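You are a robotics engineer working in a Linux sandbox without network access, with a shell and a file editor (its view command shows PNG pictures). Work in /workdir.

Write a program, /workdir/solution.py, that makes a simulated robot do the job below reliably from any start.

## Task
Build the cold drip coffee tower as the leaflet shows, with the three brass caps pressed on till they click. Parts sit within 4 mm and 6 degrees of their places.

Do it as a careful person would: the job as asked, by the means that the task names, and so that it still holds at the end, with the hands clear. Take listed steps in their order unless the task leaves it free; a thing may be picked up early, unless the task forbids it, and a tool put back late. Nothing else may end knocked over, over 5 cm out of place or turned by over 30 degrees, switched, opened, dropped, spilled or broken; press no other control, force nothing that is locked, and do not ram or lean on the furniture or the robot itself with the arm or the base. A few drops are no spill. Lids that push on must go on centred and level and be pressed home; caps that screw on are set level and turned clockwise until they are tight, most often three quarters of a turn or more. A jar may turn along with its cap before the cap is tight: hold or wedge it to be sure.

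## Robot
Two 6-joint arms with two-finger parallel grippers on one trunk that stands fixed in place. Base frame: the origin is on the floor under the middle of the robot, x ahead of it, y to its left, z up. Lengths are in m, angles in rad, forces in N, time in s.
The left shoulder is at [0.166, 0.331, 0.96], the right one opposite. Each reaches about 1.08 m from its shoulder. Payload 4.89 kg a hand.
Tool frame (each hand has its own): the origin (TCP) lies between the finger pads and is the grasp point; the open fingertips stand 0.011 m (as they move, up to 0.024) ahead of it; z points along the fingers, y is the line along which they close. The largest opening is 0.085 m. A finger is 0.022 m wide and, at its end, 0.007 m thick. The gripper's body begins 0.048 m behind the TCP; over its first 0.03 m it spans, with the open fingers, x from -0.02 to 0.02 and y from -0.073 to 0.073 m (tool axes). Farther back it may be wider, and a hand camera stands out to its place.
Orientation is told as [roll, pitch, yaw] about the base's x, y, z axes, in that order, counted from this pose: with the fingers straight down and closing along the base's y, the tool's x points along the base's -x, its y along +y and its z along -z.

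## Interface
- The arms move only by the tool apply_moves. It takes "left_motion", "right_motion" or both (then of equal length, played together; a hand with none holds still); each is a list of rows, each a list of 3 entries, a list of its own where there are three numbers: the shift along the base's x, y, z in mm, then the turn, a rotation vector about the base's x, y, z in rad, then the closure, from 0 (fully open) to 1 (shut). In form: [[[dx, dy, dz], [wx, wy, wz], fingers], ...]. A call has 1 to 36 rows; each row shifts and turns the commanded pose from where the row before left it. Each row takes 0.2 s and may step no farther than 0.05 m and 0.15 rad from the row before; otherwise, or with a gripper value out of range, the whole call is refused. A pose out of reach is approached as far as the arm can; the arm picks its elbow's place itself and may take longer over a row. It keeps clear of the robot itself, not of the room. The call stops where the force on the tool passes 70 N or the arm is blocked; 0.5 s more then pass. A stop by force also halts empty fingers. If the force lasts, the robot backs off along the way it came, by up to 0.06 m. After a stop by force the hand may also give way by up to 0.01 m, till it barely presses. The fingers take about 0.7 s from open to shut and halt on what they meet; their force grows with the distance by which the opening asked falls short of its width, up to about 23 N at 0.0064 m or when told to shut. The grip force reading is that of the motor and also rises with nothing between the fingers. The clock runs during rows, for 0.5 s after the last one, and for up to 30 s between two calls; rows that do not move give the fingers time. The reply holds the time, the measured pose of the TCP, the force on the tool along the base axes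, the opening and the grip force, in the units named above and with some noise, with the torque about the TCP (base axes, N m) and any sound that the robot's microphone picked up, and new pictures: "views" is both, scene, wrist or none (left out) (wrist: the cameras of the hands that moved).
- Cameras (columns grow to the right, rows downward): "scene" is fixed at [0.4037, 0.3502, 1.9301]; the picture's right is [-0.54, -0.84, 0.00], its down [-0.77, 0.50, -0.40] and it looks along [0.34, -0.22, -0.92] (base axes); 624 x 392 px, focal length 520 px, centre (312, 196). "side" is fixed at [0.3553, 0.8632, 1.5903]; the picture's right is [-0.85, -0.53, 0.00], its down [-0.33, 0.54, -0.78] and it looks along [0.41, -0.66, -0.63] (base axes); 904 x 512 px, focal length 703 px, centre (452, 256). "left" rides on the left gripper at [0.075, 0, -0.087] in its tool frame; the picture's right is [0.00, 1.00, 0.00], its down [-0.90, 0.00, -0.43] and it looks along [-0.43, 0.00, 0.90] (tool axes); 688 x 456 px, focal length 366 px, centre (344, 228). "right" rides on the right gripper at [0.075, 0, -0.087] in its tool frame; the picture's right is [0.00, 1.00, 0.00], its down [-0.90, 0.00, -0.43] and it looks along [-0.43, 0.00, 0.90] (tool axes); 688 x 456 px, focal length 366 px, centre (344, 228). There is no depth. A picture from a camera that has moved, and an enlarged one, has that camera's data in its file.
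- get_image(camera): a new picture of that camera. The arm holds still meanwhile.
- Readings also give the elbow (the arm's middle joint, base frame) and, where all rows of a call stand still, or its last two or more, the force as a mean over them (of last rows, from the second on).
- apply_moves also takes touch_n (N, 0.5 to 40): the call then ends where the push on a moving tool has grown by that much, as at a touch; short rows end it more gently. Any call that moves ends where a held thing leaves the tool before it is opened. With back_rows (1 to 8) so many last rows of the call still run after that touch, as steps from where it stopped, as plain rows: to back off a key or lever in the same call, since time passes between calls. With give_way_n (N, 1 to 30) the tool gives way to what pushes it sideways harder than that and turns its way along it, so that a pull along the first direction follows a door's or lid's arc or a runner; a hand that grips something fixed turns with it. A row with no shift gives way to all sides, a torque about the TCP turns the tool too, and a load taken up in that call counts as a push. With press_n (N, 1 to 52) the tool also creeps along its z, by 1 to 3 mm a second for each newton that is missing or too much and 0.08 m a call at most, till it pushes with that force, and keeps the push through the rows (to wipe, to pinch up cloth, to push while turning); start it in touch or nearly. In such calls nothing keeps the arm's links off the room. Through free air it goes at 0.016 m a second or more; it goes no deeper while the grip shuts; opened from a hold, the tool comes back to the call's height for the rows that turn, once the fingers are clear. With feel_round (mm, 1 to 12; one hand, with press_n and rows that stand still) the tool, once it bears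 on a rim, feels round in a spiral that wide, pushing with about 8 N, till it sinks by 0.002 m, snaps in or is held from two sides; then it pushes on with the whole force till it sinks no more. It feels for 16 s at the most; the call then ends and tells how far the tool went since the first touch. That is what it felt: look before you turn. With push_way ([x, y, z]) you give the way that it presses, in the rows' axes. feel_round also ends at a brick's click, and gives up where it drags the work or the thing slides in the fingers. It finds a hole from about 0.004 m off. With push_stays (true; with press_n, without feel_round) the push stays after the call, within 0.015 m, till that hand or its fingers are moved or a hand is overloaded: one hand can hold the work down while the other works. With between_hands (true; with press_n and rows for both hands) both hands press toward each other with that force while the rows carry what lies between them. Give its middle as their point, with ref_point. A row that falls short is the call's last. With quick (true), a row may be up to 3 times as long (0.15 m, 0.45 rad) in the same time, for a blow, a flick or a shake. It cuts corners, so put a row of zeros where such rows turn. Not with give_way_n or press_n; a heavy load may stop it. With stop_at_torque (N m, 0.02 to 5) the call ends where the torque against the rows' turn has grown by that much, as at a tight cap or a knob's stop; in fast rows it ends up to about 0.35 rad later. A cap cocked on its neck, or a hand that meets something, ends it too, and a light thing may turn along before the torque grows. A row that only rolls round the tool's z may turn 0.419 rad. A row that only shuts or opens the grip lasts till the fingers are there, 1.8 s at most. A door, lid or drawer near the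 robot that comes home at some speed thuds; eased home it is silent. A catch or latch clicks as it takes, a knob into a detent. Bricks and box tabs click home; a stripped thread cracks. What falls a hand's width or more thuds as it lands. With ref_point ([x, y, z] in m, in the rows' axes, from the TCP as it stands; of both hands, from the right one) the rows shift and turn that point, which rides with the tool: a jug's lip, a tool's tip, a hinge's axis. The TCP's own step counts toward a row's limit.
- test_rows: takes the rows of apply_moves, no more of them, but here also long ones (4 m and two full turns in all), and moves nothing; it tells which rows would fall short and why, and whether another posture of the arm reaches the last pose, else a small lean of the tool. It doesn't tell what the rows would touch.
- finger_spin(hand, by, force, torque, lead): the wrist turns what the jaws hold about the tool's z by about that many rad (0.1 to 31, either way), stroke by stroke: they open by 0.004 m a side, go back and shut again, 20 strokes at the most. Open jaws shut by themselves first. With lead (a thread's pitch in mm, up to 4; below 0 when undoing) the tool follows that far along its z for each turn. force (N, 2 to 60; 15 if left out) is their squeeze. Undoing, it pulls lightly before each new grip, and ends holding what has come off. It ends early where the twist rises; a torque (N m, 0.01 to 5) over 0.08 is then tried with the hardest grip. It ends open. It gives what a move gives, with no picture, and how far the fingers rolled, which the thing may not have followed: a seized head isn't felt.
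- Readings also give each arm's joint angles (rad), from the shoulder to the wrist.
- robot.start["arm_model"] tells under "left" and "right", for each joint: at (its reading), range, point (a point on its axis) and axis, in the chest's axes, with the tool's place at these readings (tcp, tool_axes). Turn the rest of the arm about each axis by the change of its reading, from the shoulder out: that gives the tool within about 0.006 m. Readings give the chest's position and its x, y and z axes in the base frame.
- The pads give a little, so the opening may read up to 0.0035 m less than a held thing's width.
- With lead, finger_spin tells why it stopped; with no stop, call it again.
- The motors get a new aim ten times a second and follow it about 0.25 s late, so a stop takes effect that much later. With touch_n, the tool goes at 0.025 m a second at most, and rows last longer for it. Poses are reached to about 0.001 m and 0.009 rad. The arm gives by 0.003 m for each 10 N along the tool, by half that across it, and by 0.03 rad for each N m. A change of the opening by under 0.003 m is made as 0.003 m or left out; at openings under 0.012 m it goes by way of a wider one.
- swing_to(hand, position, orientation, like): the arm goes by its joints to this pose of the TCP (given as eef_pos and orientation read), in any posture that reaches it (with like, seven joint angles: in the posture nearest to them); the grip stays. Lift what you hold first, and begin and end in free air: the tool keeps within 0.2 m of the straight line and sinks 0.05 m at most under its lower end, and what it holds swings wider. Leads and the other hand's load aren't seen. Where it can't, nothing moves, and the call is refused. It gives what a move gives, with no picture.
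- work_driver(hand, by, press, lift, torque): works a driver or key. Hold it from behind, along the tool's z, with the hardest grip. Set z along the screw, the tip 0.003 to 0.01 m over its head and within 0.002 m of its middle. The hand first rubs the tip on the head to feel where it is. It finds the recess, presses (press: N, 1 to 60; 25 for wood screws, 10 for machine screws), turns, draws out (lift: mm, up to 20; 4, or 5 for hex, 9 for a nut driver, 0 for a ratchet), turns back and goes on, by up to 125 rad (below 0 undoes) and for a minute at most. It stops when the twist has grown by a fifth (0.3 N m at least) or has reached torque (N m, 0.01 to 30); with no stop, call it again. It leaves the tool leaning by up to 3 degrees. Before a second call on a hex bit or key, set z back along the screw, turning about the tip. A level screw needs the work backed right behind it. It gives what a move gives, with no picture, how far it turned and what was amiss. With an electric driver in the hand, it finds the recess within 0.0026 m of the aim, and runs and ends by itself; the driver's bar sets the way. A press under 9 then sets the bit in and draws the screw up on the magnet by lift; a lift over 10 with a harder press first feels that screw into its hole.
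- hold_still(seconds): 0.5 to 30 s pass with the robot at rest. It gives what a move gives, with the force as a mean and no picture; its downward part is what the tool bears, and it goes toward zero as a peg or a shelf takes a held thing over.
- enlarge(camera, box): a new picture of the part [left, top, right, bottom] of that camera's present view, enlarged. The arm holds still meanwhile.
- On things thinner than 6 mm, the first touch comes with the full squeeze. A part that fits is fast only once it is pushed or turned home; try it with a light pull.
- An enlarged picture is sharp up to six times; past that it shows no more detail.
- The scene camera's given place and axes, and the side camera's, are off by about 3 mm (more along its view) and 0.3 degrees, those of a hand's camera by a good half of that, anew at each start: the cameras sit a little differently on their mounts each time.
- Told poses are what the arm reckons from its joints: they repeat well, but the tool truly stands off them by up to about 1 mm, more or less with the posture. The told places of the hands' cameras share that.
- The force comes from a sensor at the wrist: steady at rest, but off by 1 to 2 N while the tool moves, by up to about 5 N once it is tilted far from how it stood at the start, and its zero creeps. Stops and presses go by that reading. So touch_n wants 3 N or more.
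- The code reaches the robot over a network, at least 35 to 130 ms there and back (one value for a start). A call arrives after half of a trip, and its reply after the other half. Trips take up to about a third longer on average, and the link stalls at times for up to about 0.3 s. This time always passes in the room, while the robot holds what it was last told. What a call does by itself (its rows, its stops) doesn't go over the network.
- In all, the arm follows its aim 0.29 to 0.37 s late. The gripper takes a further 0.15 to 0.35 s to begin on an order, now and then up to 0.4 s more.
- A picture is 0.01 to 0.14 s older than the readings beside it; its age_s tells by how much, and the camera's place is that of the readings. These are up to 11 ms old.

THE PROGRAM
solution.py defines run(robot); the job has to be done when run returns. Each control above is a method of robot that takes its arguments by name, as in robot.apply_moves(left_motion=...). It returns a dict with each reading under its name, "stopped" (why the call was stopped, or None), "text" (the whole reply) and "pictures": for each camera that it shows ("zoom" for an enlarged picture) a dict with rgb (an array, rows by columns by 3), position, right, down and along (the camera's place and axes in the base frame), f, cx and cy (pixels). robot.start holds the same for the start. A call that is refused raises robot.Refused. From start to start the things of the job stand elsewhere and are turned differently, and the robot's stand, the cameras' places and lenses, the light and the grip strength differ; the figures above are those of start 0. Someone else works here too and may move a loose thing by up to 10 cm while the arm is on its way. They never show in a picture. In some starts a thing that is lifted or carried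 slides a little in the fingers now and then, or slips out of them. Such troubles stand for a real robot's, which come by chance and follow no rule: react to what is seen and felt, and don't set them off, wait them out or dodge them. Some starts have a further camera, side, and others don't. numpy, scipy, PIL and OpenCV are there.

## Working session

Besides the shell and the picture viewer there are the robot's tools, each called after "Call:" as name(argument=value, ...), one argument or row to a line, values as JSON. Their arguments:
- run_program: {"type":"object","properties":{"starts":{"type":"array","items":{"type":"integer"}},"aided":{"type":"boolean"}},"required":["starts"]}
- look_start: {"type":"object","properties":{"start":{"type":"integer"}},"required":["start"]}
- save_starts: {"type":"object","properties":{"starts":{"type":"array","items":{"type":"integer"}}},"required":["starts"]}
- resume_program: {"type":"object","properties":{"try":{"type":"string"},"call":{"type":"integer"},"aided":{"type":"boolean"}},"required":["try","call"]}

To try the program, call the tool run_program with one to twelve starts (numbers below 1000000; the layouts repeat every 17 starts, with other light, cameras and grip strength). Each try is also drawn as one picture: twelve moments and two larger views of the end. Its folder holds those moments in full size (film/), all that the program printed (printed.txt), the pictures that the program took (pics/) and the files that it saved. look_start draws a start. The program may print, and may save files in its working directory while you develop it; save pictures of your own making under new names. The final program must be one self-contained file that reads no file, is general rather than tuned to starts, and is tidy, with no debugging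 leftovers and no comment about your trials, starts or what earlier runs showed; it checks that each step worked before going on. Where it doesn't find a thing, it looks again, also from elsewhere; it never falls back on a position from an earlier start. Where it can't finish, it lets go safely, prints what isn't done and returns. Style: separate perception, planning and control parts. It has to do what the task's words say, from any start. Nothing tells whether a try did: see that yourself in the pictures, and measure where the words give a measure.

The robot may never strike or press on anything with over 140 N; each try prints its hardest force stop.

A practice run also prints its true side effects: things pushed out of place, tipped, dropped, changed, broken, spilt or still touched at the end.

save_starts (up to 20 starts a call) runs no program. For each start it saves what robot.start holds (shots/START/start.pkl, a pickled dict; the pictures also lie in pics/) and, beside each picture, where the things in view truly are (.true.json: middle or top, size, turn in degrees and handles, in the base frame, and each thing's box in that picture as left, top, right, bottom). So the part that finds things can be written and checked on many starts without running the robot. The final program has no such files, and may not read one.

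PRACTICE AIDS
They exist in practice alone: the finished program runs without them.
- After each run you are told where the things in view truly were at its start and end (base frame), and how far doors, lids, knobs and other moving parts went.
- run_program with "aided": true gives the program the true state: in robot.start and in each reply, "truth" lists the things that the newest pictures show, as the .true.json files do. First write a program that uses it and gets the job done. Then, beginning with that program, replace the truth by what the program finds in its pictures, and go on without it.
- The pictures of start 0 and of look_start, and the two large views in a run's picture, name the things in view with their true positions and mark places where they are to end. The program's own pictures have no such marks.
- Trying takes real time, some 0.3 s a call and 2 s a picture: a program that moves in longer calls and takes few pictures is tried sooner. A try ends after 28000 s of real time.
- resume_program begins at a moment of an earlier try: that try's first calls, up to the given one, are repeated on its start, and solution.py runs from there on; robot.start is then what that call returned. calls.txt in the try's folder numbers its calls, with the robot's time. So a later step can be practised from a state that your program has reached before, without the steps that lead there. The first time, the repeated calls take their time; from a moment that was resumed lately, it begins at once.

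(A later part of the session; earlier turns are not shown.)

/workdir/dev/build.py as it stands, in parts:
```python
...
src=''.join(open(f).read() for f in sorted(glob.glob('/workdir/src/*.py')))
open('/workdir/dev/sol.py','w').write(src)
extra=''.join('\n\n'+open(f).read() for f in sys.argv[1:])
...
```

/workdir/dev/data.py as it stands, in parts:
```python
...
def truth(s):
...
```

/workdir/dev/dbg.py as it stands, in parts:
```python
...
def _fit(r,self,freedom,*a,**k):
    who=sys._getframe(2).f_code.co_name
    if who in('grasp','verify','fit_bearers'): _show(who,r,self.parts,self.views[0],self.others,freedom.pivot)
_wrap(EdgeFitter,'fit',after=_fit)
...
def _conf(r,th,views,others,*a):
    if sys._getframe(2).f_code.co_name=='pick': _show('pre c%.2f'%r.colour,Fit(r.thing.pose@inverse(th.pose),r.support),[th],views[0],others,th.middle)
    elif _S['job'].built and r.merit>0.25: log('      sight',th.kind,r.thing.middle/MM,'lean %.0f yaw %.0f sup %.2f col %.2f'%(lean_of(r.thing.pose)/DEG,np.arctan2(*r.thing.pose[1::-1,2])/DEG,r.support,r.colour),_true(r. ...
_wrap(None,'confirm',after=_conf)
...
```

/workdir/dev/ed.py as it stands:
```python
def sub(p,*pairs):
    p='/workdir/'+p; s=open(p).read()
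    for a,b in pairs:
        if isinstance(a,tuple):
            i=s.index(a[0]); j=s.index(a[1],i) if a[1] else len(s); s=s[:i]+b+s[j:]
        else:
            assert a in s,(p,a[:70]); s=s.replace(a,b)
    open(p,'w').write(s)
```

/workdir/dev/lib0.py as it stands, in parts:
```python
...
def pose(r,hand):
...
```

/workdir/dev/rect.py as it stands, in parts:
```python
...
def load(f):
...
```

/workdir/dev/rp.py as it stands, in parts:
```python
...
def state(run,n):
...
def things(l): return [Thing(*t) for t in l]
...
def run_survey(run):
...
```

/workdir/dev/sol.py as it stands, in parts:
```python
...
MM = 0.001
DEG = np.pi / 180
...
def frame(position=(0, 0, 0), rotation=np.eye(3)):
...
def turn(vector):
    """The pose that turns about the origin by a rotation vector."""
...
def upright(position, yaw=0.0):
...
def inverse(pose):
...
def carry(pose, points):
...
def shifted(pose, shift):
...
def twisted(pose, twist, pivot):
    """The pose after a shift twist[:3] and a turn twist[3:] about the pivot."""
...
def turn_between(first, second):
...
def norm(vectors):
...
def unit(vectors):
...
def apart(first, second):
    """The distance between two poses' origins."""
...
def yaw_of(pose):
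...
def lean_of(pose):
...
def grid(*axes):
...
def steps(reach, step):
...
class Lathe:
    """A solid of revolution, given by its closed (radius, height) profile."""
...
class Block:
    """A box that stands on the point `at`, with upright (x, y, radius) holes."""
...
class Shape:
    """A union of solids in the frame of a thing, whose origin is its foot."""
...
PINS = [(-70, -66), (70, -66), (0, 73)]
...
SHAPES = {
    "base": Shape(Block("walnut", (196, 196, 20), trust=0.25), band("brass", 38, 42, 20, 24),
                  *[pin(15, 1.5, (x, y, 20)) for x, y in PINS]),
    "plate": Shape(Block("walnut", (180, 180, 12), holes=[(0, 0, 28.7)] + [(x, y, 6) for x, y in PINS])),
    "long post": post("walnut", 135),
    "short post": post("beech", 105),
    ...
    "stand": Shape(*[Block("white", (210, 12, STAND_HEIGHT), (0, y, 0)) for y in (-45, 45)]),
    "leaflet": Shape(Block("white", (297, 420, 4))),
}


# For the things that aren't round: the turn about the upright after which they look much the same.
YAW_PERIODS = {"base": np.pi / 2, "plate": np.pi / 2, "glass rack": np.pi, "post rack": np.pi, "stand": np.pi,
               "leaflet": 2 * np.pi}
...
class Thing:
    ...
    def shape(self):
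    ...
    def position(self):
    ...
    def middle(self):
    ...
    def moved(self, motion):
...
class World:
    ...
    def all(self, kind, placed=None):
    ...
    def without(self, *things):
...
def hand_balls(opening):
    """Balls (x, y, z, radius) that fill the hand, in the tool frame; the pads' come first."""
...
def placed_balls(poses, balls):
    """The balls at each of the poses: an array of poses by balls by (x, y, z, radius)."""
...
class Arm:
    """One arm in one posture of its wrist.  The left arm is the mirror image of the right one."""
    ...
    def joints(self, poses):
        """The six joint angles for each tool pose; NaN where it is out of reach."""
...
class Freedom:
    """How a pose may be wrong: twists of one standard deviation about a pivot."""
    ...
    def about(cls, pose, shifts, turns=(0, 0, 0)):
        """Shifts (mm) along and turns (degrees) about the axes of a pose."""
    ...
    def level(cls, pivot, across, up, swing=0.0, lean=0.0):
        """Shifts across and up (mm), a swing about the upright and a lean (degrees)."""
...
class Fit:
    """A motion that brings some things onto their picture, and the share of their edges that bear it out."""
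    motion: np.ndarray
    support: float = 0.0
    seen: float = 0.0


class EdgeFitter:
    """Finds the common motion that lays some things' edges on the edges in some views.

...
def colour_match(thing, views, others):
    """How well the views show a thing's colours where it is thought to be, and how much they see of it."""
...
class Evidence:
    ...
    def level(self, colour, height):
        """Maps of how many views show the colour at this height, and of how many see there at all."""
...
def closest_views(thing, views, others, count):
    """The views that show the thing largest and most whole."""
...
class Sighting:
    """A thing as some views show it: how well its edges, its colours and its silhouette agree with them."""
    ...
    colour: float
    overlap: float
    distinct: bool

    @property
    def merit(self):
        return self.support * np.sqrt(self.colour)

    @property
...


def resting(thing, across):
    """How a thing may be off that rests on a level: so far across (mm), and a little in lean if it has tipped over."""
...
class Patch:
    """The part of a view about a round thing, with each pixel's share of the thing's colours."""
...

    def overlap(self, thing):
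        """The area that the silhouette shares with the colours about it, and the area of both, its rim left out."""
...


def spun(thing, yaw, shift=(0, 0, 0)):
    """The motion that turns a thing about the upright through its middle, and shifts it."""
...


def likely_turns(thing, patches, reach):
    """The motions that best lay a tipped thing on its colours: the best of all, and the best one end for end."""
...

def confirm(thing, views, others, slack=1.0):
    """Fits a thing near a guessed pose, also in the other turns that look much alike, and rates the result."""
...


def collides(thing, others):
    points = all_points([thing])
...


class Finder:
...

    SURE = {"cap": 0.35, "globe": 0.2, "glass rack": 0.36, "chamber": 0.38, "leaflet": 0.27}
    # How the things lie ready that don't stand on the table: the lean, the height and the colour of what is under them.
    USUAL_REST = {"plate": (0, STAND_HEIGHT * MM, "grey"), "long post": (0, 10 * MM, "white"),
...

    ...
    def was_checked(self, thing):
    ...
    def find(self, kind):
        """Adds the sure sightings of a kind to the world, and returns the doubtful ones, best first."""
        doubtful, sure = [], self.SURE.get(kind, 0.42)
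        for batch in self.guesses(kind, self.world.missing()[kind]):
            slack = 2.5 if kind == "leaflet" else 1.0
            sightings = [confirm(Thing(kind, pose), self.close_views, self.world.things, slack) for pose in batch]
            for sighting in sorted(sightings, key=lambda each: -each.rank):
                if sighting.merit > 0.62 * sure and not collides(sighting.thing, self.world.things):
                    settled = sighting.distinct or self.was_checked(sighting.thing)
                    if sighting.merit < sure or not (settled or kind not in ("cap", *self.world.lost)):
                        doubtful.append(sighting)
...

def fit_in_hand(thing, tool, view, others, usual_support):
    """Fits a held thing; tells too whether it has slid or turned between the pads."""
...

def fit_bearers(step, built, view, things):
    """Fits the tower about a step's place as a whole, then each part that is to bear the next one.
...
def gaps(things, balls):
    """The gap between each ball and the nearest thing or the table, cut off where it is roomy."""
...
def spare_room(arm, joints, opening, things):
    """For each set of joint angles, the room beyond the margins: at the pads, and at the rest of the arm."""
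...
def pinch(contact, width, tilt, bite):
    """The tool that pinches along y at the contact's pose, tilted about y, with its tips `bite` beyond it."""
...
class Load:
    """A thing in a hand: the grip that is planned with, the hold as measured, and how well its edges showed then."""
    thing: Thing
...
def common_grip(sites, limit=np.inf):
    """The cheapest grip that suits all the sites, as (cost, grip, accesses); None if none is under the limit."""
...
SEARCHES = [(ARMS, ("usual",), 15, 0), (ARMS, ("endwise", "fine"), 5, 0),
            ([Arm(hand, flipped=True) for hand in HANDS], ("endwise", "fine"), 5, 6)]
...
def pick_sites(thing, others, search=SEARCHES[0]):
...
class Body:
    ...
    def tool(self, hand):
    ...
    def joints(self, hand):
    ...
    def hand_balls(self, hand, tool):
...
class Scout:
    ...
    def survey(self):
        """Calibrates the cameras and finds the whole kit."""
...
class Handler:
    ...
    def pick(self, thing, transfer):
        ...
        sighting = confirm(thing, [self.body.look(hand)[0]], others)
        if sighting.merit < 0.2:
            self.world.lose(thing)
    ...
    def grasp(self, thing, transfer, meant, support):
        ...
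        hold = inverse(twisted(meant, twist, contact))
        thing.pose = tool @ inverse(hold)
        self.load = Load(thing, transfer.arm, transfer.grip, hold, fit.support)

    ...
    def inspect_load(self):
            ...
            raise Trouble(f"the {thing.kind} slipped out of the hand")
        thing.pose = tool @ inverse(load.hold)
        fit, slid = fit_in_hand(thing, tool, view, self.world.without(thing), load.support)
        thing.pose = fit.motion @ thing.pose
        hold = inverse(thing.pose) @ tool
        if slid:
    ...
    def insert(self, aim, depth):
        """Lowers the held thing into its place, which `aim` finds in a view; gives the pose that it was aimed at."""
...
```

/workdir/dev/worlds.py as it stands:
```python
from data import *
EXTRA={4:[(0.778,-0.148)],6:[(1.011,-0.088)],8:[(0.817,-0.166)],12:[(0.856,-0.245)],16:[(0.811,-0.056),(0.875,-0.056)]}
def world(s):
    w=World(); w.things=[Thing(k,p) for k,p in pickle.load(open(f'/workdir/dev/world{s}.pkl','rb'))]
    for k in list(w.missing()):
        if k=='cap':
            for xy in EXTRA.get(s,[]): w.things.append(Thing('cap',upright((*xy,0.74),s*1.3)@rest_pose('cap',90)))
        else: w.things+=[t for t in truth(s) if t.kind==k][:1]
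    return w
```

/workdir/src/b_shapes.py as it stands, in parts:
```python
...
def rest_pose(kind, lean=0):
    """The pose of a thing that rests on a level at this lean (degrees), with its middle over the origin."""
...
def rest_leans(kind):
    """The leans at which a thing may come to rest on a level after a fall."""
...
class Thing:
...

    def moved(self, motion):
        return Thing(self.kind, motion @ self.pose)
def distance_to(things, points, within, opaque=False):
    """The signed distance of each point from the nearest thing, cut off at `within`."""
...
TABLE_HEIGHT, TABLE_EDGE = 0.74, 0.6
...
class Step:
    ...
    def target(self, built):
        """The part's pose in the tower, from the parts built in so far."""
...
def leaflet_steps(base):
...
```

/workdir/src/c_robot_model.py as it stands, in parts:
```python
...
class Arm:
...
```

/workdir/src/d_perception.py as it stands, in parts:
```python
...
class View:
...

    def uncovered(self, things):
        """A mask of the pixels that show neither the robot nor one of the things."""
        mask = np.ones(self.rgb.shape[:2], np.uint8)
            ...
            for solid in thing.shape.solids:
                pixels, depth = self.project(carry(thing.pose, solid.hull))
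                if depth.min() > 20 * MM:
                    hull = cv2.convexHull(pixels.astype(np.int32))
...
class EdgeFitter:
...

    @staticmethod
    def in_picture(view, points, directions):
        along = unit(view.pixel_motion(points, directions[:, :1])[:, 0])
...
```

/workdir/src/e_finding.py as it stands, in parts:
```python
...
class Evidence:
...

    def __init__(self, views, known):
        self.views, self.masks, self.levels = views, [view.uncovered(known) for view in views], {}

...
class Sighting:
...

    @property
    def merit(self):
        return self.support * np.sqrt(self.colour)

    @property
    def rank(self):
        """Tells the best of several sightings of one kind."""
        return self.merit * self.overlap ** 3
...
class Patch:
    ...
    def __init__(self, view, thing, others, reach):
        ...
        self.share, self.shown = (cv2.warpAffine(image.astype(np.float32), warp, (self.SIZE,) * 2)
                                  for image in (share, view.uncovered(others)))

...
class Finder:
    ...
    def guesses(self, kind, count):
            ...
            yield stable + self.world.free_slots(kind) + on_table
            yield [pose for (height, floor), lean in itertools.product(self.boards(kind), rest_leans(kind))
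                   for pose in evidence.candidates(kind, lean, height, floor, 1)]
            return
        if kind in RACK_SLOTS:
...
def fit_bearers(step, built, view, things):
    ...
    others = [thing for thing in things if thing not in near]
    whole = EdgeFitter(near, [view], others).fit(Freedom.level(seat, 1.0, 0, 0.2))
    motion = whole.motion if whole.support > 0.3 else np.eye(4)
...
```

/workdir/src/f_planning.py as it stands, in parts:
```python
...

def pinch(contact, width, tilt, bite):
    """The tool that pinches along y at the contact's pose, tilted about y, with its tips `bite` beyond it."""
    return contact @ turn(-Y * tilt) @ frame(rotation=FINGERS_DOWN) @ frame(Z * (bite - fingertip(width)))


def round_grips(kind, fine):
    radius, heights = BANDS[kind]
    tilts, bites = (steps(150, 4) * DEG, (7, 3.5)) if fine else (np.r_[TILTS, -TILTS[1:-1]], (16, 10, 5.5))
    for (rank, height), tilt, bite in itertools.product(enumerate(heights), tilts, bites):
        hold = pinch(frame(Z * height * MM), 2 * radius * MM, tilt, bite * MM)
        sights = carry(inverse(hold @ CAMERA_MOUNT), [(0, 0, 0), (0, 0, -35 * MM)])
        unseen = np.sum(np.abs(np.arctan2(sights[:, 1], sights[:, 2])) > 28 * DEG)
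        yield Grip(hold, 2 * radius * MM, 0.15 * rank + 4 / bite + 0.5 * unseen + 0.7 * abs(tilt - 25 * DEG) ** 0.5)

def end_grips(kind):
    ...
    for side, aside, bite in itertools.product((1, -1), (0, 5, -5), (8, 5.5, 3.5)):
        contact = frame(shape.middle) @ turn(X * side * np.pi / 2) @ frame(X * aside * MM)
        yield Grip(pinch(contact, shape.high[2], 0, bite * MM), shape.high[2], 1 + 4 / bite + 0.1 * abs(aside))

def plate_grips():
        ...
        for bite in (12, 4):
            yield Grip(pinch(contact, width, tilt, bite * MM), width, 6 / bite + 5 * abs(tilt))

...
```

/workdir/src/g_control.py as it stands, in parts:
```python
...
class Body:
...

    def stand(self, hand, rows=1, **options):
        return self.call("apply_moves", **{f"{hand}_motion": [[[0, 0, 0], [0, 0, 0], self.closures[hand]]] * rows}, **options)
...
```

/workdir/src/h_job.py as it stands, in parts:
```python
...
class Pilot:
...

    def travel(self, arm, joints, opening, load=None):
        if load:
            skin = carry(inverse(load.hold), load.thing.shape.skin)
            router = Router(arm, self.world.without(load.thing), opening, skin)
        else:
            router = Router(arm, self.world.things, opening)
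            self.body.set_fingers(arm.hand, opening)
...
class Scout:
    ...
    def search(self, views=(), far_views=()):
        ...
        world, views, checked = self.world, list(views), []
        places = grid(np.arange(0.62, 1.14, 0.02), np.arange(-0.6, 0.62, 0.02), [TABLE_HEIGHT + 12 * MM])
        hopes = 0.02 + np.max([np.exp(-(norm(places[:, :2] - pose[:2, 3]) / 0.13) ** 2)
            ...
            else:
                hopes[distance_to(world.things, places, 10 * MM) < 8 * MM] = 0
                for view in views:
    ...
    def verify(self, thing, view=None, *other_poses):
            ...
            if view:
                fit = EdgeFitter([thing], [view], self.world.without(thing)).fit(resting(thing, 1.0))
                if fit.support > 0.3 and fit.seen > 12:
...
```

```bash
cd /workdir && cat > /tmp/p5.py <<'E'
import sys; sys.path.insert(0,'/workdir/dev')
from ed import sub
sub('src/b_shapes.py',
('''    "leaflet": Shape(Block("white", (297, 420, 4))),
}

''','''    "leaflet": Shape(Block("white", (297, 420, 4))),
}
# What tells the square boards' quarter turns apart.
SHAPES["base marks"] = Shape(*SHAPES["base"].solids[2:])
SHAPES["plate marks"] = Shape(*[Lathe(None, [(0, 11.8), (6, 12), (0, 12)], (x, y, 0)) for x, y in PINS])
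'''))
sub('src/e_finding.py',
('''    overlap: float
    distinct: bool
''','''    overlap: float
    shown: float
    ambiguous: bool
'''),
(('''def confirm(thing, views''','''def collides('''),'''def fit_tipped(thing, views, others, patches):
    """The fits, with their scores, of a tipped thing either way round."""
    for start in likely_turns(thing, patches, 12 * MM):
        freedom = resting(thing.moved(start), 1 if thing.kind == "cap" else 2)
        fit = EdgeFitter([thing], views, others).fit(freedom, 3, 0.8 * MM, start)
        yield fit, fit.support * fit.seen ** 0.7 * overlap(thing.moved(fit.motion), patches) ** 3


def fit_square(thing, views, others):
    """The fits, with their scores, of the base or a plate in each quarter turn, as its pins or holes tell them."""
    whole, marks = EdgeFitter([thing], views, others), Thing(f"{thing.kind} marks", thing.pose)
    rough = whole.fit(resting(thing, 3.5), 3, 1.5 * MM).motion
    for quarter in range(4):
        start = rough @ spun(thing, quarter * np.pi / 2)
        fit = EdgeFitter([marks], views, others).fit(Freedom.level(carry(rough, thing.middle), 1.2, 0, 2.2), 3, 1.5 * MM, start)
        score = (fit.support * fit.seen + 3 * (quarter == 0)) / (fit.seen + 20)
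        yield whole.fit(resting(thing.moved(fit.motion), 0.8), 3, 1.0 * MM, fit.motion), score


def confirm(thing, views, others):
    """Fits a thing near a guessed pose, also in the other turns that look much alike, and rates the result."""
    close = closest_views(thing, views, others, 3)
    patches = [Patch(view, thing, others, 12 * MM) for view in close if thing.kind not in YAW_PERIODS]
    if patches and abs(thing.pose[2, 2]) < 0.95:
        scored = fit_tipped(thing, close, others, patches)
    elif thing.kind in ("base", "plate"):
        scored = fit_square(thing, close, others)
    else:
        slack, period = 2.5 if thing.kind == "leaflet" else 1, YAW_PERIODS.get(thing.kind, 2 * np.pi)
        fits = [EdgeFitter([thing], close, others).fit(resting(thing, 3.5 * slack), 2 if patches else 3, 1.5 * slack * MM, spun(thing, yaw))
                for yaw in np.arange(0, 2 * np.pi - 0.01, period)]
        scored = [(max(fits, key=lambda each: each.support), 1)]
    (fit, score), *rivals = sorted(scored, key=lambda each: -each[1])
    thing = thing.moved(fit.motion)
    colour, shown = colour_match(thing, close or views, others)
    return Sighting(thing, fit.support, colour, overlap(thing, patches), shown, any(1.4 * each > score for _, each in rivals))


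'''),
('''def spun(thing''','''def overlap(thing, patches):
    return np.divide(*np.sum([patch.areas(thing) for patch in patches] + [(1, 1)], 0))


def spun(thing'''),
('    def overlap(self, thing):','    def areas(self, thing):'),
('''            slack = 2.5 if kind == "leaflet" else 1.0
''',''),
('self.close_views, self.world.things, slack) for','self.close_views, self.world.things) for'),
('''                    settled = sighting.distinct or self.was_checked(sighting.thing)
                    if sighting.merit < sure or not (settled or kind not in ("cap", *self.world.lost)):''',
'''                    unclear = sighting.ambiguous or (kind in self.world.lost and sighting.shown < 0.6)
                    if sighting.merit < sure or (unclear and not self.was_checked(sighting.thing)):'''),
('''    SURE = {"cap": 0.35, "globe": 0.2, "glass rack": 0.36, "chamber": 0.38, "leaflet": 0.27}
''',''),
('''doubtful, sure = [], self.SURE.get(kind, 0.42)''','''doubtful = []'''),
('''if sighting.merit > 0.62 * sure and''','''if sighting.merit > 0.62 and'''),
('''if sighting.merit < sure or''','''if sighting.merit < 1 or'''),
('''        return self.support * np.sqrt(self.colour)
''','''        """From 1 up, the thing is surely there."""
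        sure = {"cap": 0.35, "globe": 0.2, "glass rack": 0.36, "chamber": 0.38, "leaflet": 0.27}
        return self.support * np.sqrt(self.colour) / sure.get(self.thing.kind, 0.42)
'''),
(('''def fit_in_hand(''','''def fit_bearers('''),'''def fit_illusion(thing, view, others):
    """How much nearer or farther the view shows a thing whose place is known, as a fit along the line of sight."""
    ray = unit(thing.middle - view.eye)
    twists = np.r_[[np.r_[ray * 2.5 * MM, 0, 0, 0]], Freedom.level(thing.middle, 0.2, 0).twists]
    fit = EdgeFitter([thing], [view], others).fit(Freedom(twists, thing.middle), 1, 0.8 * MM)
    return Fit(frame(ray * (ray @ fit.motion[:3, 3])), fit.support, fit.seen)


def fit_in_hand(thing, tool, view, others, usual_support):
    """Fits a held thing; tells too whether it has slid or turned between the pads."""
    def freedom(slide, swing):
        return Freedom(Freedom.about(tool, (slide, 0.3, slide), (0.3, swing, 0.3)).twists[[0, 2, 4, 1, 3, 5]], pivot)

    pivot, closing, fitter = carry(tool, Z * 10 * MM), tool[:3, 1], EdgeFitter([thing], [view], others)
    kept = fitter.fit(freedom(0.7, 0.7), 3, 0.8 * MM)
    if kept.support > 0.85 * usual_support:
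        return kept, False
    down, above = unit(closing * closing[2] - Z), carry(thing.pose, thing.shape.hull)[:, 2].max() - pivot[2]
    starts = [twisted(np.eye(4), np.r_[down * drop, closing * swing * DEG], pivot)
              for drop in np.arange(0, max(above, 0) + 10 * MM, 12 * MM) for swing in (0, -15, 15)]
    rough = max((fitter.fit(freedom(3.2, 3.5), 3, 1.5 * MM, start) for start in starts), key=partial(weight_of, kept))
    slid = fitter.fit(freedom(1.5, 1.5), 3, 0.8 * MM, rough.motion)
    return (slid, True) if weight_of(kept, slid) > kept.support + 0.1 else (kept, False)


def weight_of(rival, fit):
    """A fit's support, lessened where it rests on far fewer edges than its rival's."""
    return fit.support * min(fit.seen / (0.6 * rival.seen + 5), 1)


'''))
sub('src/f_planning.py',
('''    """A thing in a hand: the grip that is planned with, the hold as measured, and how well its edges showed then."""''',
'''    """A thing in a hand: the grip that is planned with, the hold as measured, and how it showed when it was gripped.

    `illusion` is the shift, in the tool's frame, from where the thing is to where the hand's camera shows it.
    """'''),
('''    support: float


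@dataclass
class Access''','''    support: float
    illusion: np.ndarray


@dataclass
class Access'''))
sub('src/h_job.py',
('if sighting.merit < 0.2:','if sighting.merit < 0.5:'),
('''        thing.pose = tool @ inverse(hold)
        self.load = Load(thing, transfer.arm, transfer.grip, hold, fit.support)''','''        illusion = fit_illusion(thing.moved(fit.motion), view, self.world.without(thing))
        thing.pose = tool @ inverse(hold)
        self.load = Load(thing, transfer.arm, transfer.grip, hold, illusion.support, illusion.motion[:3, 3] @ tool[:3, :3])'''),
('''        thing.pose = tool @ inverse(load.hold)
        fit, slid = fit_in_hand(thing, tool, view, self.world.without(thing), load.support)
        thing.pose = fit.motion @ thing.pose
''','''        illusion = tool[:3, :3] @ load.illusion
        thing.pose = shifted(tool @ inverse(load.hold), illusion)
        fit, slid = fit_in_hand(thing, tool, view, self.world.without(thing), load.support)
        thing.pose = shifted(fit.motion @ thing.pose, -illusion)
'''))
sub('dev/dbg.py',("r.merit>0.25","r.merit>0.65"),("if who in('grasp','verify','fit_bearers')","if who in('grasp','verify','fit_bearers','fit_illusion')"),
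("'lean %.0f yaw %.0f sup %.2f col %.2f'%(lean_of(r.thing.pose)/DEG,np.arctan2(*r.thing.pose[1::-1,2])/DEG,r.support,r.colour)","'lean %.0f yaw %.0f sup %.2f col %.2f ov %.2f'%(lean_of(r.thing.pose)/DEG,np.arctan2(*r.thing.pose[1::-1,2])/DEG,r.support,r.colour,r.overlap)"))
E
python /tmp/p5.py && python dev/build.py dev/dbg.py && cat > /tmp/t37.py <<'E'
import sys,time; sys.path.insert(0,'/workdir/dev')
from rp import *
import sol
np.set_printoptions(precision=2,suppress=True,linewidth=170)
def chk(tag,V,T):
    out=[]
    for t in T:
        if t.kind in('base','plate'):
            g=t.moved(spun(t,np.pi/2+0.05,(0.004,-0.004,0))); cl=closest_views(g,V,[],3); t0=time.time()
            r=sorted(fit_square(g,cl,[]),key=lambda e:-e[1]); p=r[0][0].motion@g.pose
            out.append('%s %.1fmm %.1fdeg s%.2f [%.2f %.2f]'%(t.kind,apart(p,t.pose)/MM,norm(turn_between(p,t.pose))/DEG,r[0][0].support,r[0][1],r[1][1]))
    print(tag,' | '.join(out),'%.1fs'%(time.time()-t0),flush=True)
for s in map(int,sys.argv[1:]):
    V,m=survey(s); chk(s,V['left'][1:]+V['right'][1:],truth(s))
    if s in(2,6,7,8): chk('run',run_survey(f'019_start{s}')[0],truth(s))
E
(OMP_NUM_THREADS=1 python /tmp/t37.py 0 1 2 3 4 5 6 > /tmp/a.txt 2>&1 & OMP_NUM_THREADS=1 python /tmp/t37.py 7 8 9 10 11 12 13 14 15 16 > /tmp/b.txt 2>&1; wait); cat /tmp/a.txt /tmp/b.txt
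```

```text
0 base 0.9mm 0.2deg s0.83 [0.73 0.33] | plate 0.8mm 0.1deg s0.96 [0.81 0.34] | plate 0.9mm 0.1deg s0.97 [0.81 0.35] 0.3s
1 base 1.4mm 0.1deg s0.83 [0.72 0.32] | plate 0.2mm 0.2deg s0.94 [0.81 0.34] | plate 0.6mm 0.1deg s0.97 [0.82 0.42] 0.3s
2 base 0.7mm 0.1deg s0.79 [0.70 0.27] | plate 0.8mm 0.1deg s0.89 [0.81 0.35] | plate 1.1mm 0.0deg s0.87 [0.82 0.35] 0.3s
run base 1.3mm 0.2deg s0.75 [0.68 0.24] | plate 0.7mm 0.1deg s0.88 [0.83 0.33] | plate 1.0mm 0.1deg s0.92 [0.82 0.34] 0.3s
3 base 1.5mm 0.4deg s0.82 [0.71 0.36] | plate 2.2mm 0.2deg s0.88 [0.78 0.37] | plate 2.2mm 0.2deg s0.91 [0.80 0.40] | base 0.8mm 0.4deg s0.77 [0.67 0.35] 0.6s
4 base 1.4mm 0.0deg s0.71 [0.60 0.34] | plate 1.3mm 0.1deg s0.94 [0.80 0.32] | plate 1.3mm 0.1deg s0.96 [0.77 0.32] 0.3s
5 base 1.5mm 0.1deg s0.70 [0.55 0.32] | plate 1.4mm 0.0deg s0.92 [0.74 0.32] | plate 1.6mm 0.0deg s0.88 [0.77 0.32] 0.3s
6 base 0.5mm 0.0deg s0.67 [0.60 0.34] | plate 0.9mm 0.0deg s0.84 [0.78 0.34] | plate 1.4mm 0.1deg s0.83 [0.81 0.32] 0.3s
run base 1.5mm 0.0deg s0.74 [0.64 0.31] | plate 1.7mm 0.1deg s0.78 [0.74 0.32] | plate 1.9mm 0.1deg s0.85 [0.79 0.33] 0.3s
7 base 0.4mm 0.2deg s0.79 [0.67 0.40] | plate 0.5mm 0.1deg s0.97 [0.83 0.37] | plate 0.9mm 0.0deg s0.95 [0.82 0.36] 0.3s
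run base 0.6mm 0.2deg s0.80 [0.72 0.35] | plate 0.8mm 0.0deg s0.96 [0.81 0.35] | plate 1.2mm 0.0deg s0.95 [0.80 0.34] 0.3s
8 base 0.7mm 0.5deg s0.66 [0.46 0.26] | plate 0.8mm 0.1deg s0.95 [0.77 0.34] | plate 1.2mm 0.1deg s0.95 [0.78 0.33] 0.3s
run base 4.5mm 0.5deg s0.63 [0.35 0.24] | plate 0.8mm 0.2deg s0.90 [0.75 0.32] | plate 1.5mm 0.1deg s0.90 [0.76 0.32] 0.3s
9 base 0.7mm 0.0deg s0.72 [0.66 0.28] | plate 0.9mm 0.1deg s0.88 [0.78 0.33] | plate 1.5mm 0.1deg s0.91 [0.79 0.34] 0.3s
10 base 1.2mm 0.1deg s0.80 [0.68 0.23] | plate 0.7mm 0.1deg s0.90 [0.79 0.33] | plate 0.8mm 0.0deg s0.94 [0.80 0.35] 0.3s
11 base 1.0mm 0.4deg s0.84 [0.75 0.32] | plate 1.0mm 0.0deg s0.93 [0.80 0.34] | plate 1.6mm 0.0deg s0.96 [0.80 0.34] 0.3s
12 base 0.9mm 0.0deg s0.59 [0.45 0.28] | plate 1.8mm 0.2deg s0.87 [0.75 0.33] | plate 2.4mm 0.1deg s0.79 [0.74 0.28] 0.3s
13 base 0.9mm 0.4deg s0.78 [0.71 0.26] | plate 0.5mm 0.1deg s0.94 [0.81 0.34] | plate 1.1mm 0.1deg s0.96 [0.81 0.33] | base 0.4mm 0.4deg s0.77 [0.71 0.27] 0.7s
14 base 0.1mm 0.1deg s0.71 [0.55 0.27] | plate 0.7mm 0.2deg s0.87 [0.78 0.32] | plate 1.1mm 0.1deg s0.92 [0.81 0.34] | base 1.0mm 0.1deg s0.71 [0.55 0.27] 0.6s
15 base 0.5mm 0.2deg s0.72 [0.65 0.31] | plate 0.5mm 0.0deg s0.94 [0.78 0.36] | plate 0.7mm 0.0deg s0.96 [0.79 0.36] 0.3s
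16 base 1.2mm 0.4deg s0.74 [0.64 0.26] | plate 2.1mm 0.1deg s0.93 [0.80 0.34] | plate 2.8mm 0.0deg s0.90 [0.76 0.36] 0.3s
```

```bash
cd /workdir && python - <<'E'
import sys; sys.path.insert(0,'/workdir/dev')
from ed import sub
sub('src/e_finding.py',('fit(Freedom.level(seat, 1.0, 0, 0.2))','fit(Freedom.level(seat, 1.6, 0, 0.2))'))
sub('src/h_job.py',('fit(resting(thing, 1.0))','fit(resting(thing, 1.5))'))
E
python dev/build.py dev/dbg.py; grep -n -E "spreader" runs/016_start5/log.txt | head; ls runs/016_start5/state*; cat > /tmp/t38.py <<'E'
import sys,time; sys.path.insert(0,'/workdir/dev')
from rp import *
from worlds import world
np.set_printoptions(precision=4,suppress=True,linewidth=170)
for s in range(17):
    w=world(s); r=w.all('glass rack')[0]
    print(s,'rack',r.position[:2],round(yaw_of(r.pose)/DEG,1),'leaflet',w.all('leaflet')[0].middle[:2],[(t.kind,t.middle[:2].round(3).tolist()) for t in w.things if t.middle[0]>0.9 and t.kind in('cap','spreader','stopper','sieve','carafe','chamber') and t.position[2]<0.755 and abs(t.middle[0]-r.position[0])>0.01])
E
python /tmp/t38.py
```

```text
116:STEP spreader #161 t=355 real=497 cpu=24
117:  plan spreader [1023.4 -396.5  752.5] FAIL
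118:  !! #161 no way to get at the spreader
119:STEP spreader #161 t=355 real=498 cpu=24
120:  plan spreader [1023.4 -396.5  752.5] FAIL
121:  !! #161 no way to get at the spreader
122:STEP spreader #161 t=355 real=498 cpu=24
123:  plan spreader [1023.4 -396.5  752.5] FAIL
124:  !! #161 no way to get at the spreader
125:STEP spreader #161 t=355 real=498 cpu=25
runs/016_start5/state016.pkl
runs/016_start5/state033.pkl
runs/016_start5/state050.pkl
runs/016_start5/state067.pkl
runs/016_start5/state082.pkl
runs/016_start5/state097.pkl
runs/016_start5/state115.pkl
runs/016_start5/state133.pkl
runs/016_start5/state144.pkl
runs/016_start5/state161.pkl
0 rack [ 0.9508 -0.2807] 0.0 leaflet [ 1.1104 -0.0692] [('cap', [0.917, -0.083])]
1 rack [ 0.9504 -0.181 ] 0.0 leaflet [1.107 0.019] [('sieve', [1.053, -0.258])]
2 rack [ 0.9505 -0.3317] 0.2 leaflet [ 1.0992 -0.1051] []
3 rack [ 0.9501 -0.2306] -0.0 leaflet [ 1.1078 -0.011 ] []
4 rack [ 0.9504 -0.2796] 0.1 leaflet [ 1.1125 -0.0628] [('sieve', [1.029, -0.44])]
5 rack [ 0.9491 -0.2797] 0.0 leaflet [ 1.0991 -0.0664] [('spreader', [1.024, -0.397])]
6 rack [ 0.9482 -0.3298] 0.1 leaflet [ 1.1089 -0.1206] [('cap', [1.011, -0.088])]
7 rack [ 0.9486 -0.3798] -0.2 leaflet [ 1.1027 -0.1598] [('chamber', [1.068, -0.444])]
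8 rack [ 0.9525 -0.2811] -0.0 leaflet [ 1.1007 -0.0571] [('sieve', [0.933, -0.479])]
9 rack [ 0.9494 -0.2801] 0.0 leaflet [ 1.1114 -0.0707] [('chamber', [1.096, -0.43])]
10 rack [ 0.9506 -0.279 ] 0.2 leaflet [ 1.0894 -0.0673] []
11 rack [ 0.9502 -0.2808] 0.2 leaflet [ 1.092  -0.0745] []
12 rack [ 0.9498 -0.2813] -0.1 leaflet [ 1.1019 -0.0957] []
13 rack [ 0.95   -0.3308] 0.0 leaflet [ 1.0963 -0.1206] [('stopper', [1.04, -0.462])]
14 rack [ 0.9502 -0.2807] -0.0 leaflet [ 1.1043 -0.0634] []
15 rack [ 0.9498 -0.2799] 0.2 leaflet [ 1.1106 -0.0698] []
16 rack [ 0.9502 -0.231 ] 0.0 leaflet [ 1.094  -0.0366] [('stopper', [1.072, -0.303])]
```

```bash
cd /workdir && cat > /tmp/t39.py <<'E'
import sys,time; sys.path.insert(0,'/workdir/dev')
from rp import *
from worlds import world
np.set_printoptions(precision=2,suppress=True,linewidth=170)
w,built,s=state('016_start5',161); th=w.all('spreader')[0]; o=w.without(th); print(th.position/MM, w.all('needle')[0].position/MM,w.all('glass rack')[0].position/MM)
res=[]
for arm in (Arm('right'),Arm('right',True)):
  for h in (19,21,23):
   for bite in (3.5,7):
    for tilt in range(-60,61,2):
        hold=pinch(frame(Z*h*MM),15.6*MM,tilt*DEG,bite*MM)
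        spins=np.arange(0,360,3); tools=th.pose@np.array([turn(Z*a*DEG) for a in spins])@hold
        j=arm.joints(tools); sp=spare_room(arm,j,0.022,o)
        k=sp.min(1).argmax(); res.append((sp[k].min()/MM,arm.flipped,h,bite,tilt,np.degrees(np.arctan2(tools[k][1,2],tools[k][0,2])).round(),sp[k]/MM,j[k]))
res.sort(key=lambda r:-r[0])
for f in (False,True):
  for r in [r for r in res if r[1]==f][:8]: print(*r)
for S in SEARCHES:
    ps=pick_sites(th,o,S); print([(p.arm,len(p.grips),p.costs.min()) for p in ps],[ (common_grip([p]) or [None])[0] for p in ps])
E
python /tmp/t39.py
```

```text
[1023.39 -396.45  740.  ] [ 948.74 -414.74  746.  ] [ 948.95 -279.44  740.  ]
0.9863587238038368 False 21 3.5 10 -3.0 [11.77  0.99] [-0.12  1.4   0.24  1.82  1.56 -0.06]
0.9863587238036148 False 23 3.5 10 -3.0 [11.28  0.99] [-0.12  1.4   0.24  1.82  1.56 -0.06]
0.6388626748221959 False 23 3.5 12 0.0 [11.1   0.64] [-0.12  1.34  0.38  1.93  1.55 -0.12]
0.5660727432547302 False 23 7 10 -3.0 [12.83  0.57] [-0.12  1.41  0.23  1.82  1.56 -0.06]
0.36302430084710674 False 19 3.5 10 -3.0 [12.48  0.36] [-0.12  1.4   0.25  1.82  1.56 -0.06]
-0.18476622637578818 False 21 3.5 12 0.0 [11.65 -0.18] [-0.12  1.34  0.38  1.93  1.55 -0.12]
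-0.32390464348434117 False 21 7 10 -3.0 [11.29 -0.32] [-0.12  1.41  0.23  1.82  1.56 -0.06]
-0.6068028659182495 False 23 7 12 -3.0 [12.15 -0.61] [-0.12  1.35  0.37  1.93  1.56 -0.07]
-12.99336255612843 True 19 3.5 -56 -15.0 [  7.04 -12.99] [-0.07  1.35  0.38 -0.44 -1.73  0.11]
-13.036187393980658 True 21 7 -56 -18.0 [  7.08 -13.04] [-0.06  1.41  0.26 -0.51 -1.78  0.15]
-13.27791935868152 True 23 7 -58 -21.0 [  8.11 -13.28] [-0.04  1.4   0.29 -0.46 -1.84  0.18]
-13.27791935868152 True 23 7 58 -21.0 [  8.11 -13.28] [-0.04  1.4   0.29 -0.46 -1.84 -2.97]
-13.423201933865279 True 21 3.5 -58 -21.0 [  7.38 -13.42] [-0.04  1.38  0.33 -0.44 -1.85  0.18]
-13.423201933865391 True 21 3.5 58 -24.0 [  7.33 -13.42] [-0.03  1.44  0.21 -0.52 -1.9  -2.93]
-13.816060651829442 True 23 3.5 -58 -24.0 [  5.37 -13.82] [-0.03  1.44  0.2  -0.52 -1.9   0.22]
-13.816060651829442 True 23 3.5 58 -21.0 [  5.43 -13.82] [-0.04  1.38  0.33 -0.44 -1.85 -2.96]
[] []
[] []
[] []
```

```bash
cd /workdir && cat > /tmp/t40.py <<'E'
import sys,time; sys.path.insert(0,'/workdir/dev')
from rp import *
from worlds import world
np.set_printoptions(precision=2,suppress=True,linewidth=170)
w,built,s=state('016_start5',161); th=w.all('spreader')[0]; o=w.without(th)
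arm=Arm('right')
hold=pinch(frame(Z*21*MM),15.6*MM,12*DEG,3.5*MM); tools=th.pose@np.array([turn(Z*a*DEG) for a in np.arange(0,360,3)])@hold
j=arm.joints(tools); sp=spare_room(arm,j,0.022,o); k=sp.min(1).argmax(); B=hand_balls(0.022); pb=placed_balls(tools[k][None],B)
for t in o:
    g=gaps([t],pb)[0]
    if t.kind in('needle','glass rack'): print(t.kind,[(B[i]/MM,round(g[i]/MM,1)) for i in np.argsort(g)[:4]])
res=[]
for skew in (-12,-8,-4,0,4,8,12):
  best=(-99,)
  for h in (19,21):
   for bite in (3.5,7):
    for tilt in range(-40,41,2):
        c=frame(Z*h*MM); hold=pinch(c@turn(X*skew*DEG),15.6*MM,tilt*DEG,bite*MM)
        tools=th.pose@np.array([turn(Z*a*DEG) for a in np.arange(0,360,3)])@hold
        j=arm.joints(tools); sp=spare_room(arm,j,0.028,o); sp[j[:,2]<0.3]=-1
        k=sp.min(1).argmax(); r=(sp[k].min()/MM,skew,h,bite,tilt,np.degrees(np.arctan2(tools[k][1,2],tools[k][0,2])).round(),sp[k]/MM,j[k])
        if r[0]>best[0]: best=r
  print(*best)
E
python /tmp/t40.py; ls runs/016_start5/pics | head -30 | tr '\n' ' '; head -5 runs/016_start5/log.txt
```

```text
glass rack [(array([ 12.  , -17.5 , -34.21,   7.5 ]), np.float64(1.5)), (array([ 12.  ,  17.5 , -34.21,   7.5 ]), np.float64(1.5)), (array([ 12.  , -19.  , -19.62,   7.5 ]), np.float64(1.6)), (array([ 12.  ,  19.  , -19.62,   7.5 ]), np.float64(1.7))]
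needle [(array([  79.,    0., -100.,   23.]), np.float64(0.8)), (array([  58.,    0., -112.,   11.]), np.float64(11.3)), (array([10.5 , 17.5 , 23.88,  0.5 ]), np.float64(15.6)), (array([10.5 , 11.5 , 23.88,  0.5 ]), np.float64(15.6))]
-1.3812208847615564 -12 21 7 14 -46.0 [ 6.94 -1.38] [-0.06  1.37  0.37  1.97  1.79 -0.  ]
-0.27337567695553866 -8 21 3.5 12 -36.0 [10.25 -0.27] [-0.08  1.37  0.33  1.91  1.7  -0.06]
-0.38411006047527146 -4 21 3.5 12 -18.0 [11.13 -0.38] [-0.1   1.35  0.37  1.94  1.62 -0.11]
-0.18476622637578818 0 21 3.5 12 0.0 [11.46 -0.18] [-0.12  1.34  0.38  1.93  1.55 -0.12]
-1.2535638957665496 4 21 3.5 12 15.0 [10.98 -1.25] [-0.14  1.33  0.4   1.93  1.48 -0.07]
-2.554293963608468 8 21 3.5 -12 -30.0 [11.56 -2.55] [-0.09  1.35  0.38  1.96  1.68  2.98]
-2.512597646164772 12 21 7 14 49.0 [ 6.94 -2.51] [-0.19  1.35  0.38  1.9   1.3  -0.3 ]
000_left.json 000_left.png 000_right.json 000_right.png 000_scene.json 000_scene.png 000_side.json 000_side.png 002_scene.json 002_scene.png 003_left.json 003_left.png 004_right.json 004_right.png 006_left.json 006_left.png 008_right.json 008_right.png 010_left.json 010_left.png 011_right.json 011_right.png 014_left.json 014_left.png 015_right.json 015_right.png 017_left.json 017_left.png 019_right.json 019_right.png STEP carafe #16 t=22 real=55 cpu=14
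  plan carafe [ 832.7 -133.2  781. ] l22/h86/1.7
      pre c0.68 left6 carafe 1 d [ 0.8 -1.   0. ] w0.0 sup 0.71 n 0 lean 0.0 err [ 0.5 -0.2  0. ] tilt 0
      grasp left7 carafe 1 d [0.1 0.1 0. ] w0.0 sup 0.60 n 284 lean 0.0 err [ 0.5 -0.1  0. ] tilt 0
    shut #24 53.1 24.0
```

```bash
cd /workdir && cat > /tmp/p6.py <<'E'
import sys; sys.path.insert(0,'/workdir/dev')
from ed import sub
sub('src/f_planning.py',
('''def pinch(contact, width, tilt, bite):
    """The tool that pinches along y at the contact's pose, tilted about y, with its tips `bite` beyond it."""
    return contact @ turn(-Y * tilt) @ frame(rotation=FINGERS_DOWN) @ frame(Z * (bite - fingertip(width)))
''','''def pinch(contact, width, tilt, bite, aside=0):
    """The tool that pinches along y at the contact's pose, tilted about y.

    Its tips are `bite` beyond the contact, and its pads' middle is `aside` from it (mm).
    """
    return contact @ turn(-Y * tilt) @ frame((aside * MM, 0, fingertip(width) - bite * MM), FINGERS_DOWN)
'''),
('''    tilts, bites = (steps(150, 4) * DEG, (7, 3.5)) if fine else (np.r_[TILTS, -TILTS[1:-1]], (16, 10, 5.5))
    for (rank, height), tilt, bite in itertools.product(enumerate(heights), tilts, bites):
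        hold = pinch(frame(Z * height * MM), 2 * radius * MM, tilt, bite * MM)
''','''    tilts = steps(150, 4) * DEG if fine else np.r_[TILTS, -TILTS[1:-1]]
    contacts = [(7, 0), (3.5, 0), (4.5, 6), (4.5, -6)] if fine else [(16, 0), (10, 0), (5.5, 0)]
    for (rank, height), tilt, (bite, aside) in itertools.product(enumerate(heights), tilts, contacts):
        hold = pinch(frame(Z * height * MM), 2 * radius * MM, tilt, bite, aside)
'''),
('''        yield Grip(hold, 2 * radius * MM, 0.15 * rank + 4 / bite + 0.5 * unseen + 0.7 * abs(tilt - 25 * DEG) ** 0.5)''',
'''        cost = 0.15 * rank + 4 / bite + 0.15 * abs(aside) + 0.5 * unseen + 0.7 * abs(tilt - 25 * DEG) ** 0.5
        yield Grip(hold, 2 * radius * MM, cost)'''),
('''        contact = frame(shape.middle) @ turn(X * side * np.pi / 2) @ frame(X * aside * MM)
        yield Grip(pinch(contact, shape.high[2], 0, bite * MM), shape.high[2]''','''        contact = frame(shape.middle) @ turn(X * side * np.pi / 2)
        yield Grip(pinch(contact, shape.high[2], 0, bite, aside), shape.high[2]'''),
('pinch(contact, width, tilt, bite * MM)','pinch(contact, width, tilt, bite)'))
sub('src/c_robot_model.py',
('''    @staticmethod
    def plane(swing):''','''    @property
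    def threshold(self):
        """Joint angles in free air, from which the wrist is swung into its other posture."""
        return np.array([-0.75, 0.0, 1.6, 1.2, -0.55 if self.flipped else 0.55, 0.0])

    @staticmethod
    def plane(swing):'''))
sub('src/g_control.py',
('''    def stand(self, hand''','''    def swing(self, arm):
        """Swings an arm's wrist over, into the posture of this one."""
        pose = arm.poses(arm.threshold[None])[0]
        angles = Rotation.from_matrix(pose[:3, :3] @ FINGERS_DOWN).as_euler("xyz")
        self.call("swing_to", hand=arm.hand, position=pose[:3, 3].tolist(), orientation=angles.tolist(),
                  like=np.insert(arm.threshold, 2, 0).tolist())
        if self.arm(arm.hand) != arm:
            raise Trouble(f"the {arm.hand} wrist didn't swing over")

    def stand(self, hand'''))
sub('src/h_job.py',
('''    def travel(self, arm, joints, opening, load=None):
''','''    def travel(self, arm, joints, opening, load=None):
        present = self.body.arm(arm.hand)
        if present != arm:
            self.travel(present, present.threshold, self.body.opening(arm.hand))
            self.body.swing(arm)
'''),
('''places = grid(np.arange(0.62, 1.14, 0.02)''','''places = grid(np.arange(0.62, 1.11, 0.02)'''),
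('''hopes[distance_to(world.things, places, 10 * MM) < 8 * MM] = 0''','''hopes[distance_to(world.things, places + 10 * MM * Z, 20 * MM) < 12 * MM] = 0'''))
sub('src/d_perception.py',
('''    def uncovered(self, things):
        """A mask of the pixels that show neither the robot nor one of the things."""''','''    def uncovered(self, things, floor):
        """A mask of the pixels that show neither the robot nor a part of the things that rises over the floor's height."""'''),
('''                pixels, depth = self.project(carry(thing.pose, solid.hull))
                if depth.min() > 20 * MM:''','''                corners = carry(thing.pose, solid.hull)
                pixels, depth = self.project(corners)
                if depth.min() > 20 * MM and corners[:, 2].max() > floor + 2 * MM:'''))
sub('src/e_finding.py',
('''    def __init__(self, views, known):
        self.views, self.masks, self.levels = views, [view.uncovered(known) for view in views], {}''','''    def __init__(self, views, known, floor=TABLE_HEIGHT):
        self.views, self.masks, self.levels = views, [view.uncovered(known, floor) for view in views], {}'''),
('view.uncovered(others)))','view.uncovered(others, thing.bottom)))'),
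('''            yield [pose for (height, floor), lean in itertools.product(self.boards(kind), rest_leans(kind))
                   for pose in evidence.candidates(kind, lean, height, floor, 1)]
''','''            for height, floor in self.boards(kind):
                evidence = Evidence(self.views, self.world.things, height)
                yield [pose for lean in rest_leans(kind) for pose in evidence.candidates(kind, lean, height, floor, 1)]
'''))
sub('src/b_shapes.py',
('''    def moved(self, motion):''','''    @property
    def bottom(self):
        return carry(self.pose, self.shape.hull)[:, 2].min()

    def moved(self, motion):'''))
E
python /tmp/p6.py && python dev/build.py dev/dbg.py && cat > /tmp/t41.py <<'E'
import sys,time; sys.path.insert(0,'/workdir/dev')
from rp import *
from worlds import world
np.set_printoptions(precision=2,suppress=True,linewidth=170)
def tilt(g): 
    z=g.hold[:3,2]; x=g.hold[:3,0]; return 'E' if abs(g.hold[2,1])>.9 else round(np.degrees(np.arctan2(-x[2],-z[2])))
def desc(p): return '+'.join(f'{x.arm.hand[0]}{"F"*x.arm.flipped}{tilt(x.grip)}/{x.cost:.1f}/lean{np.degrees(np.arccos(-x.pick.tool[2,2])):.0f}' for x in p) or 'FAIL'
for a in (Arm('right'),Arm('right',True)): print(a.poses(a.threshold[None])[0][:3], a.joints(a.poses(a.threshold[None])))
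w,built,s=state('016_start5',161); th=w.all('spreader')[0]; o=w.without(th); st=[s for s in leaflet_steps(built['base']) if s.kind=='spreader'][0]
for dx in (-2,0,2):
    t0=time.time(); t=th.moved(frame((dx*MM,0,0))); p=plan_transfers(t,o,st.target(built),7*MM); print(dx,desc(p),'%.1fs'%(time.time()-t0), p and (p[0].pick.opening,p[0].pick.empty_way,p[0].pick.loaded_way,p[0].arm.joints(p[0].pick.tool[None])))
w=world(11); built={'base':w.all('base')[0]}; print(built['base'].position,[(t.kind,t.position) for t in w.things if t.kind in('cap','chamber')])
for st in leaflet_steps(built['base']):
    T=st.target(built); c=sorted(w.all(st.kind,False),key=lambda t:t.position[0])
    if not c: break
    c[0].pose=T; c[0].placed=True; built[st.name]=c[0]
for yaw in range(0,360,45):
    th=Thing('cap',upright((0.96,-0.245,0.74),yaw*DEG)@rest_pose('cap',90)); t0=time.time()
    p=plan_transfers(th,w.things,T,15*MM); print(yaw,desc(p),'%.1fs'%(time.time()-t0),flush=True)
E
python /tmp/t41.py
```

```text
[[-0.67  0.6   0.43  0.61]
 [ 0.63  0.16  0.76 -0.47]
 [ 0.39  0.79 -0.48  1.22]] [[-0.75  0.    1.6   1.2   0.55  0.  ]]
[[-0.67 -0.11  0.73  0.68]
 [ 0.63 -0.61  0.49 -0.53]
 [ 0.39  0.79  0.48  1.45]] [[-0.75  0.    1.6   1.2  -0.55  0.  ]]
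-2 r12/6.1/lean12+l22/2.5/lean22 0.6s (0.037599999999999995, array([-0.01,  0.  ,  0.1 ]), array([0.  , 0.  , 0.03]), array([[-0.12,  1.37,  0.32,  1.9 ,  1.56, -0.03]]))
0 r12/5.8/lean12+l22/2.5/lean22 0.4s (0.0276, array([-0.01,  0.  ,  0.1 ]), array([0.  , 0.  , 0.03]), array([[-0.11,  1.39,  0.28,  1.88,  1.58,  0.06]]))
2 r12/5.2/lean12+l22/2.5/lean22 0.5s (0.037599999999999995, array([-0.02,  0.  ,  0.1 ]), array([0.  , 0.  , 0.02]), array([[-0.11,  1.41,  0.24,  1.86,  1.58,  0.06]]))
[0.83 0.03 0.74] [('chamber', array([ 0.68, -0.3 ,  0.74])), ('cap', array([ 0.64, -0.06,  0.75])), ('cap', array([ 0.67, -0.01,  0.75]))]
0 FAIL 1.0s
45 FAIL 1.0s
90 FAIL 1.1s
135 FAIL 1.4s
180 FAIL 1.5s
225 FAIL 1.7s
270 FAIL 1.2s
315 FAIL 1.1s
```

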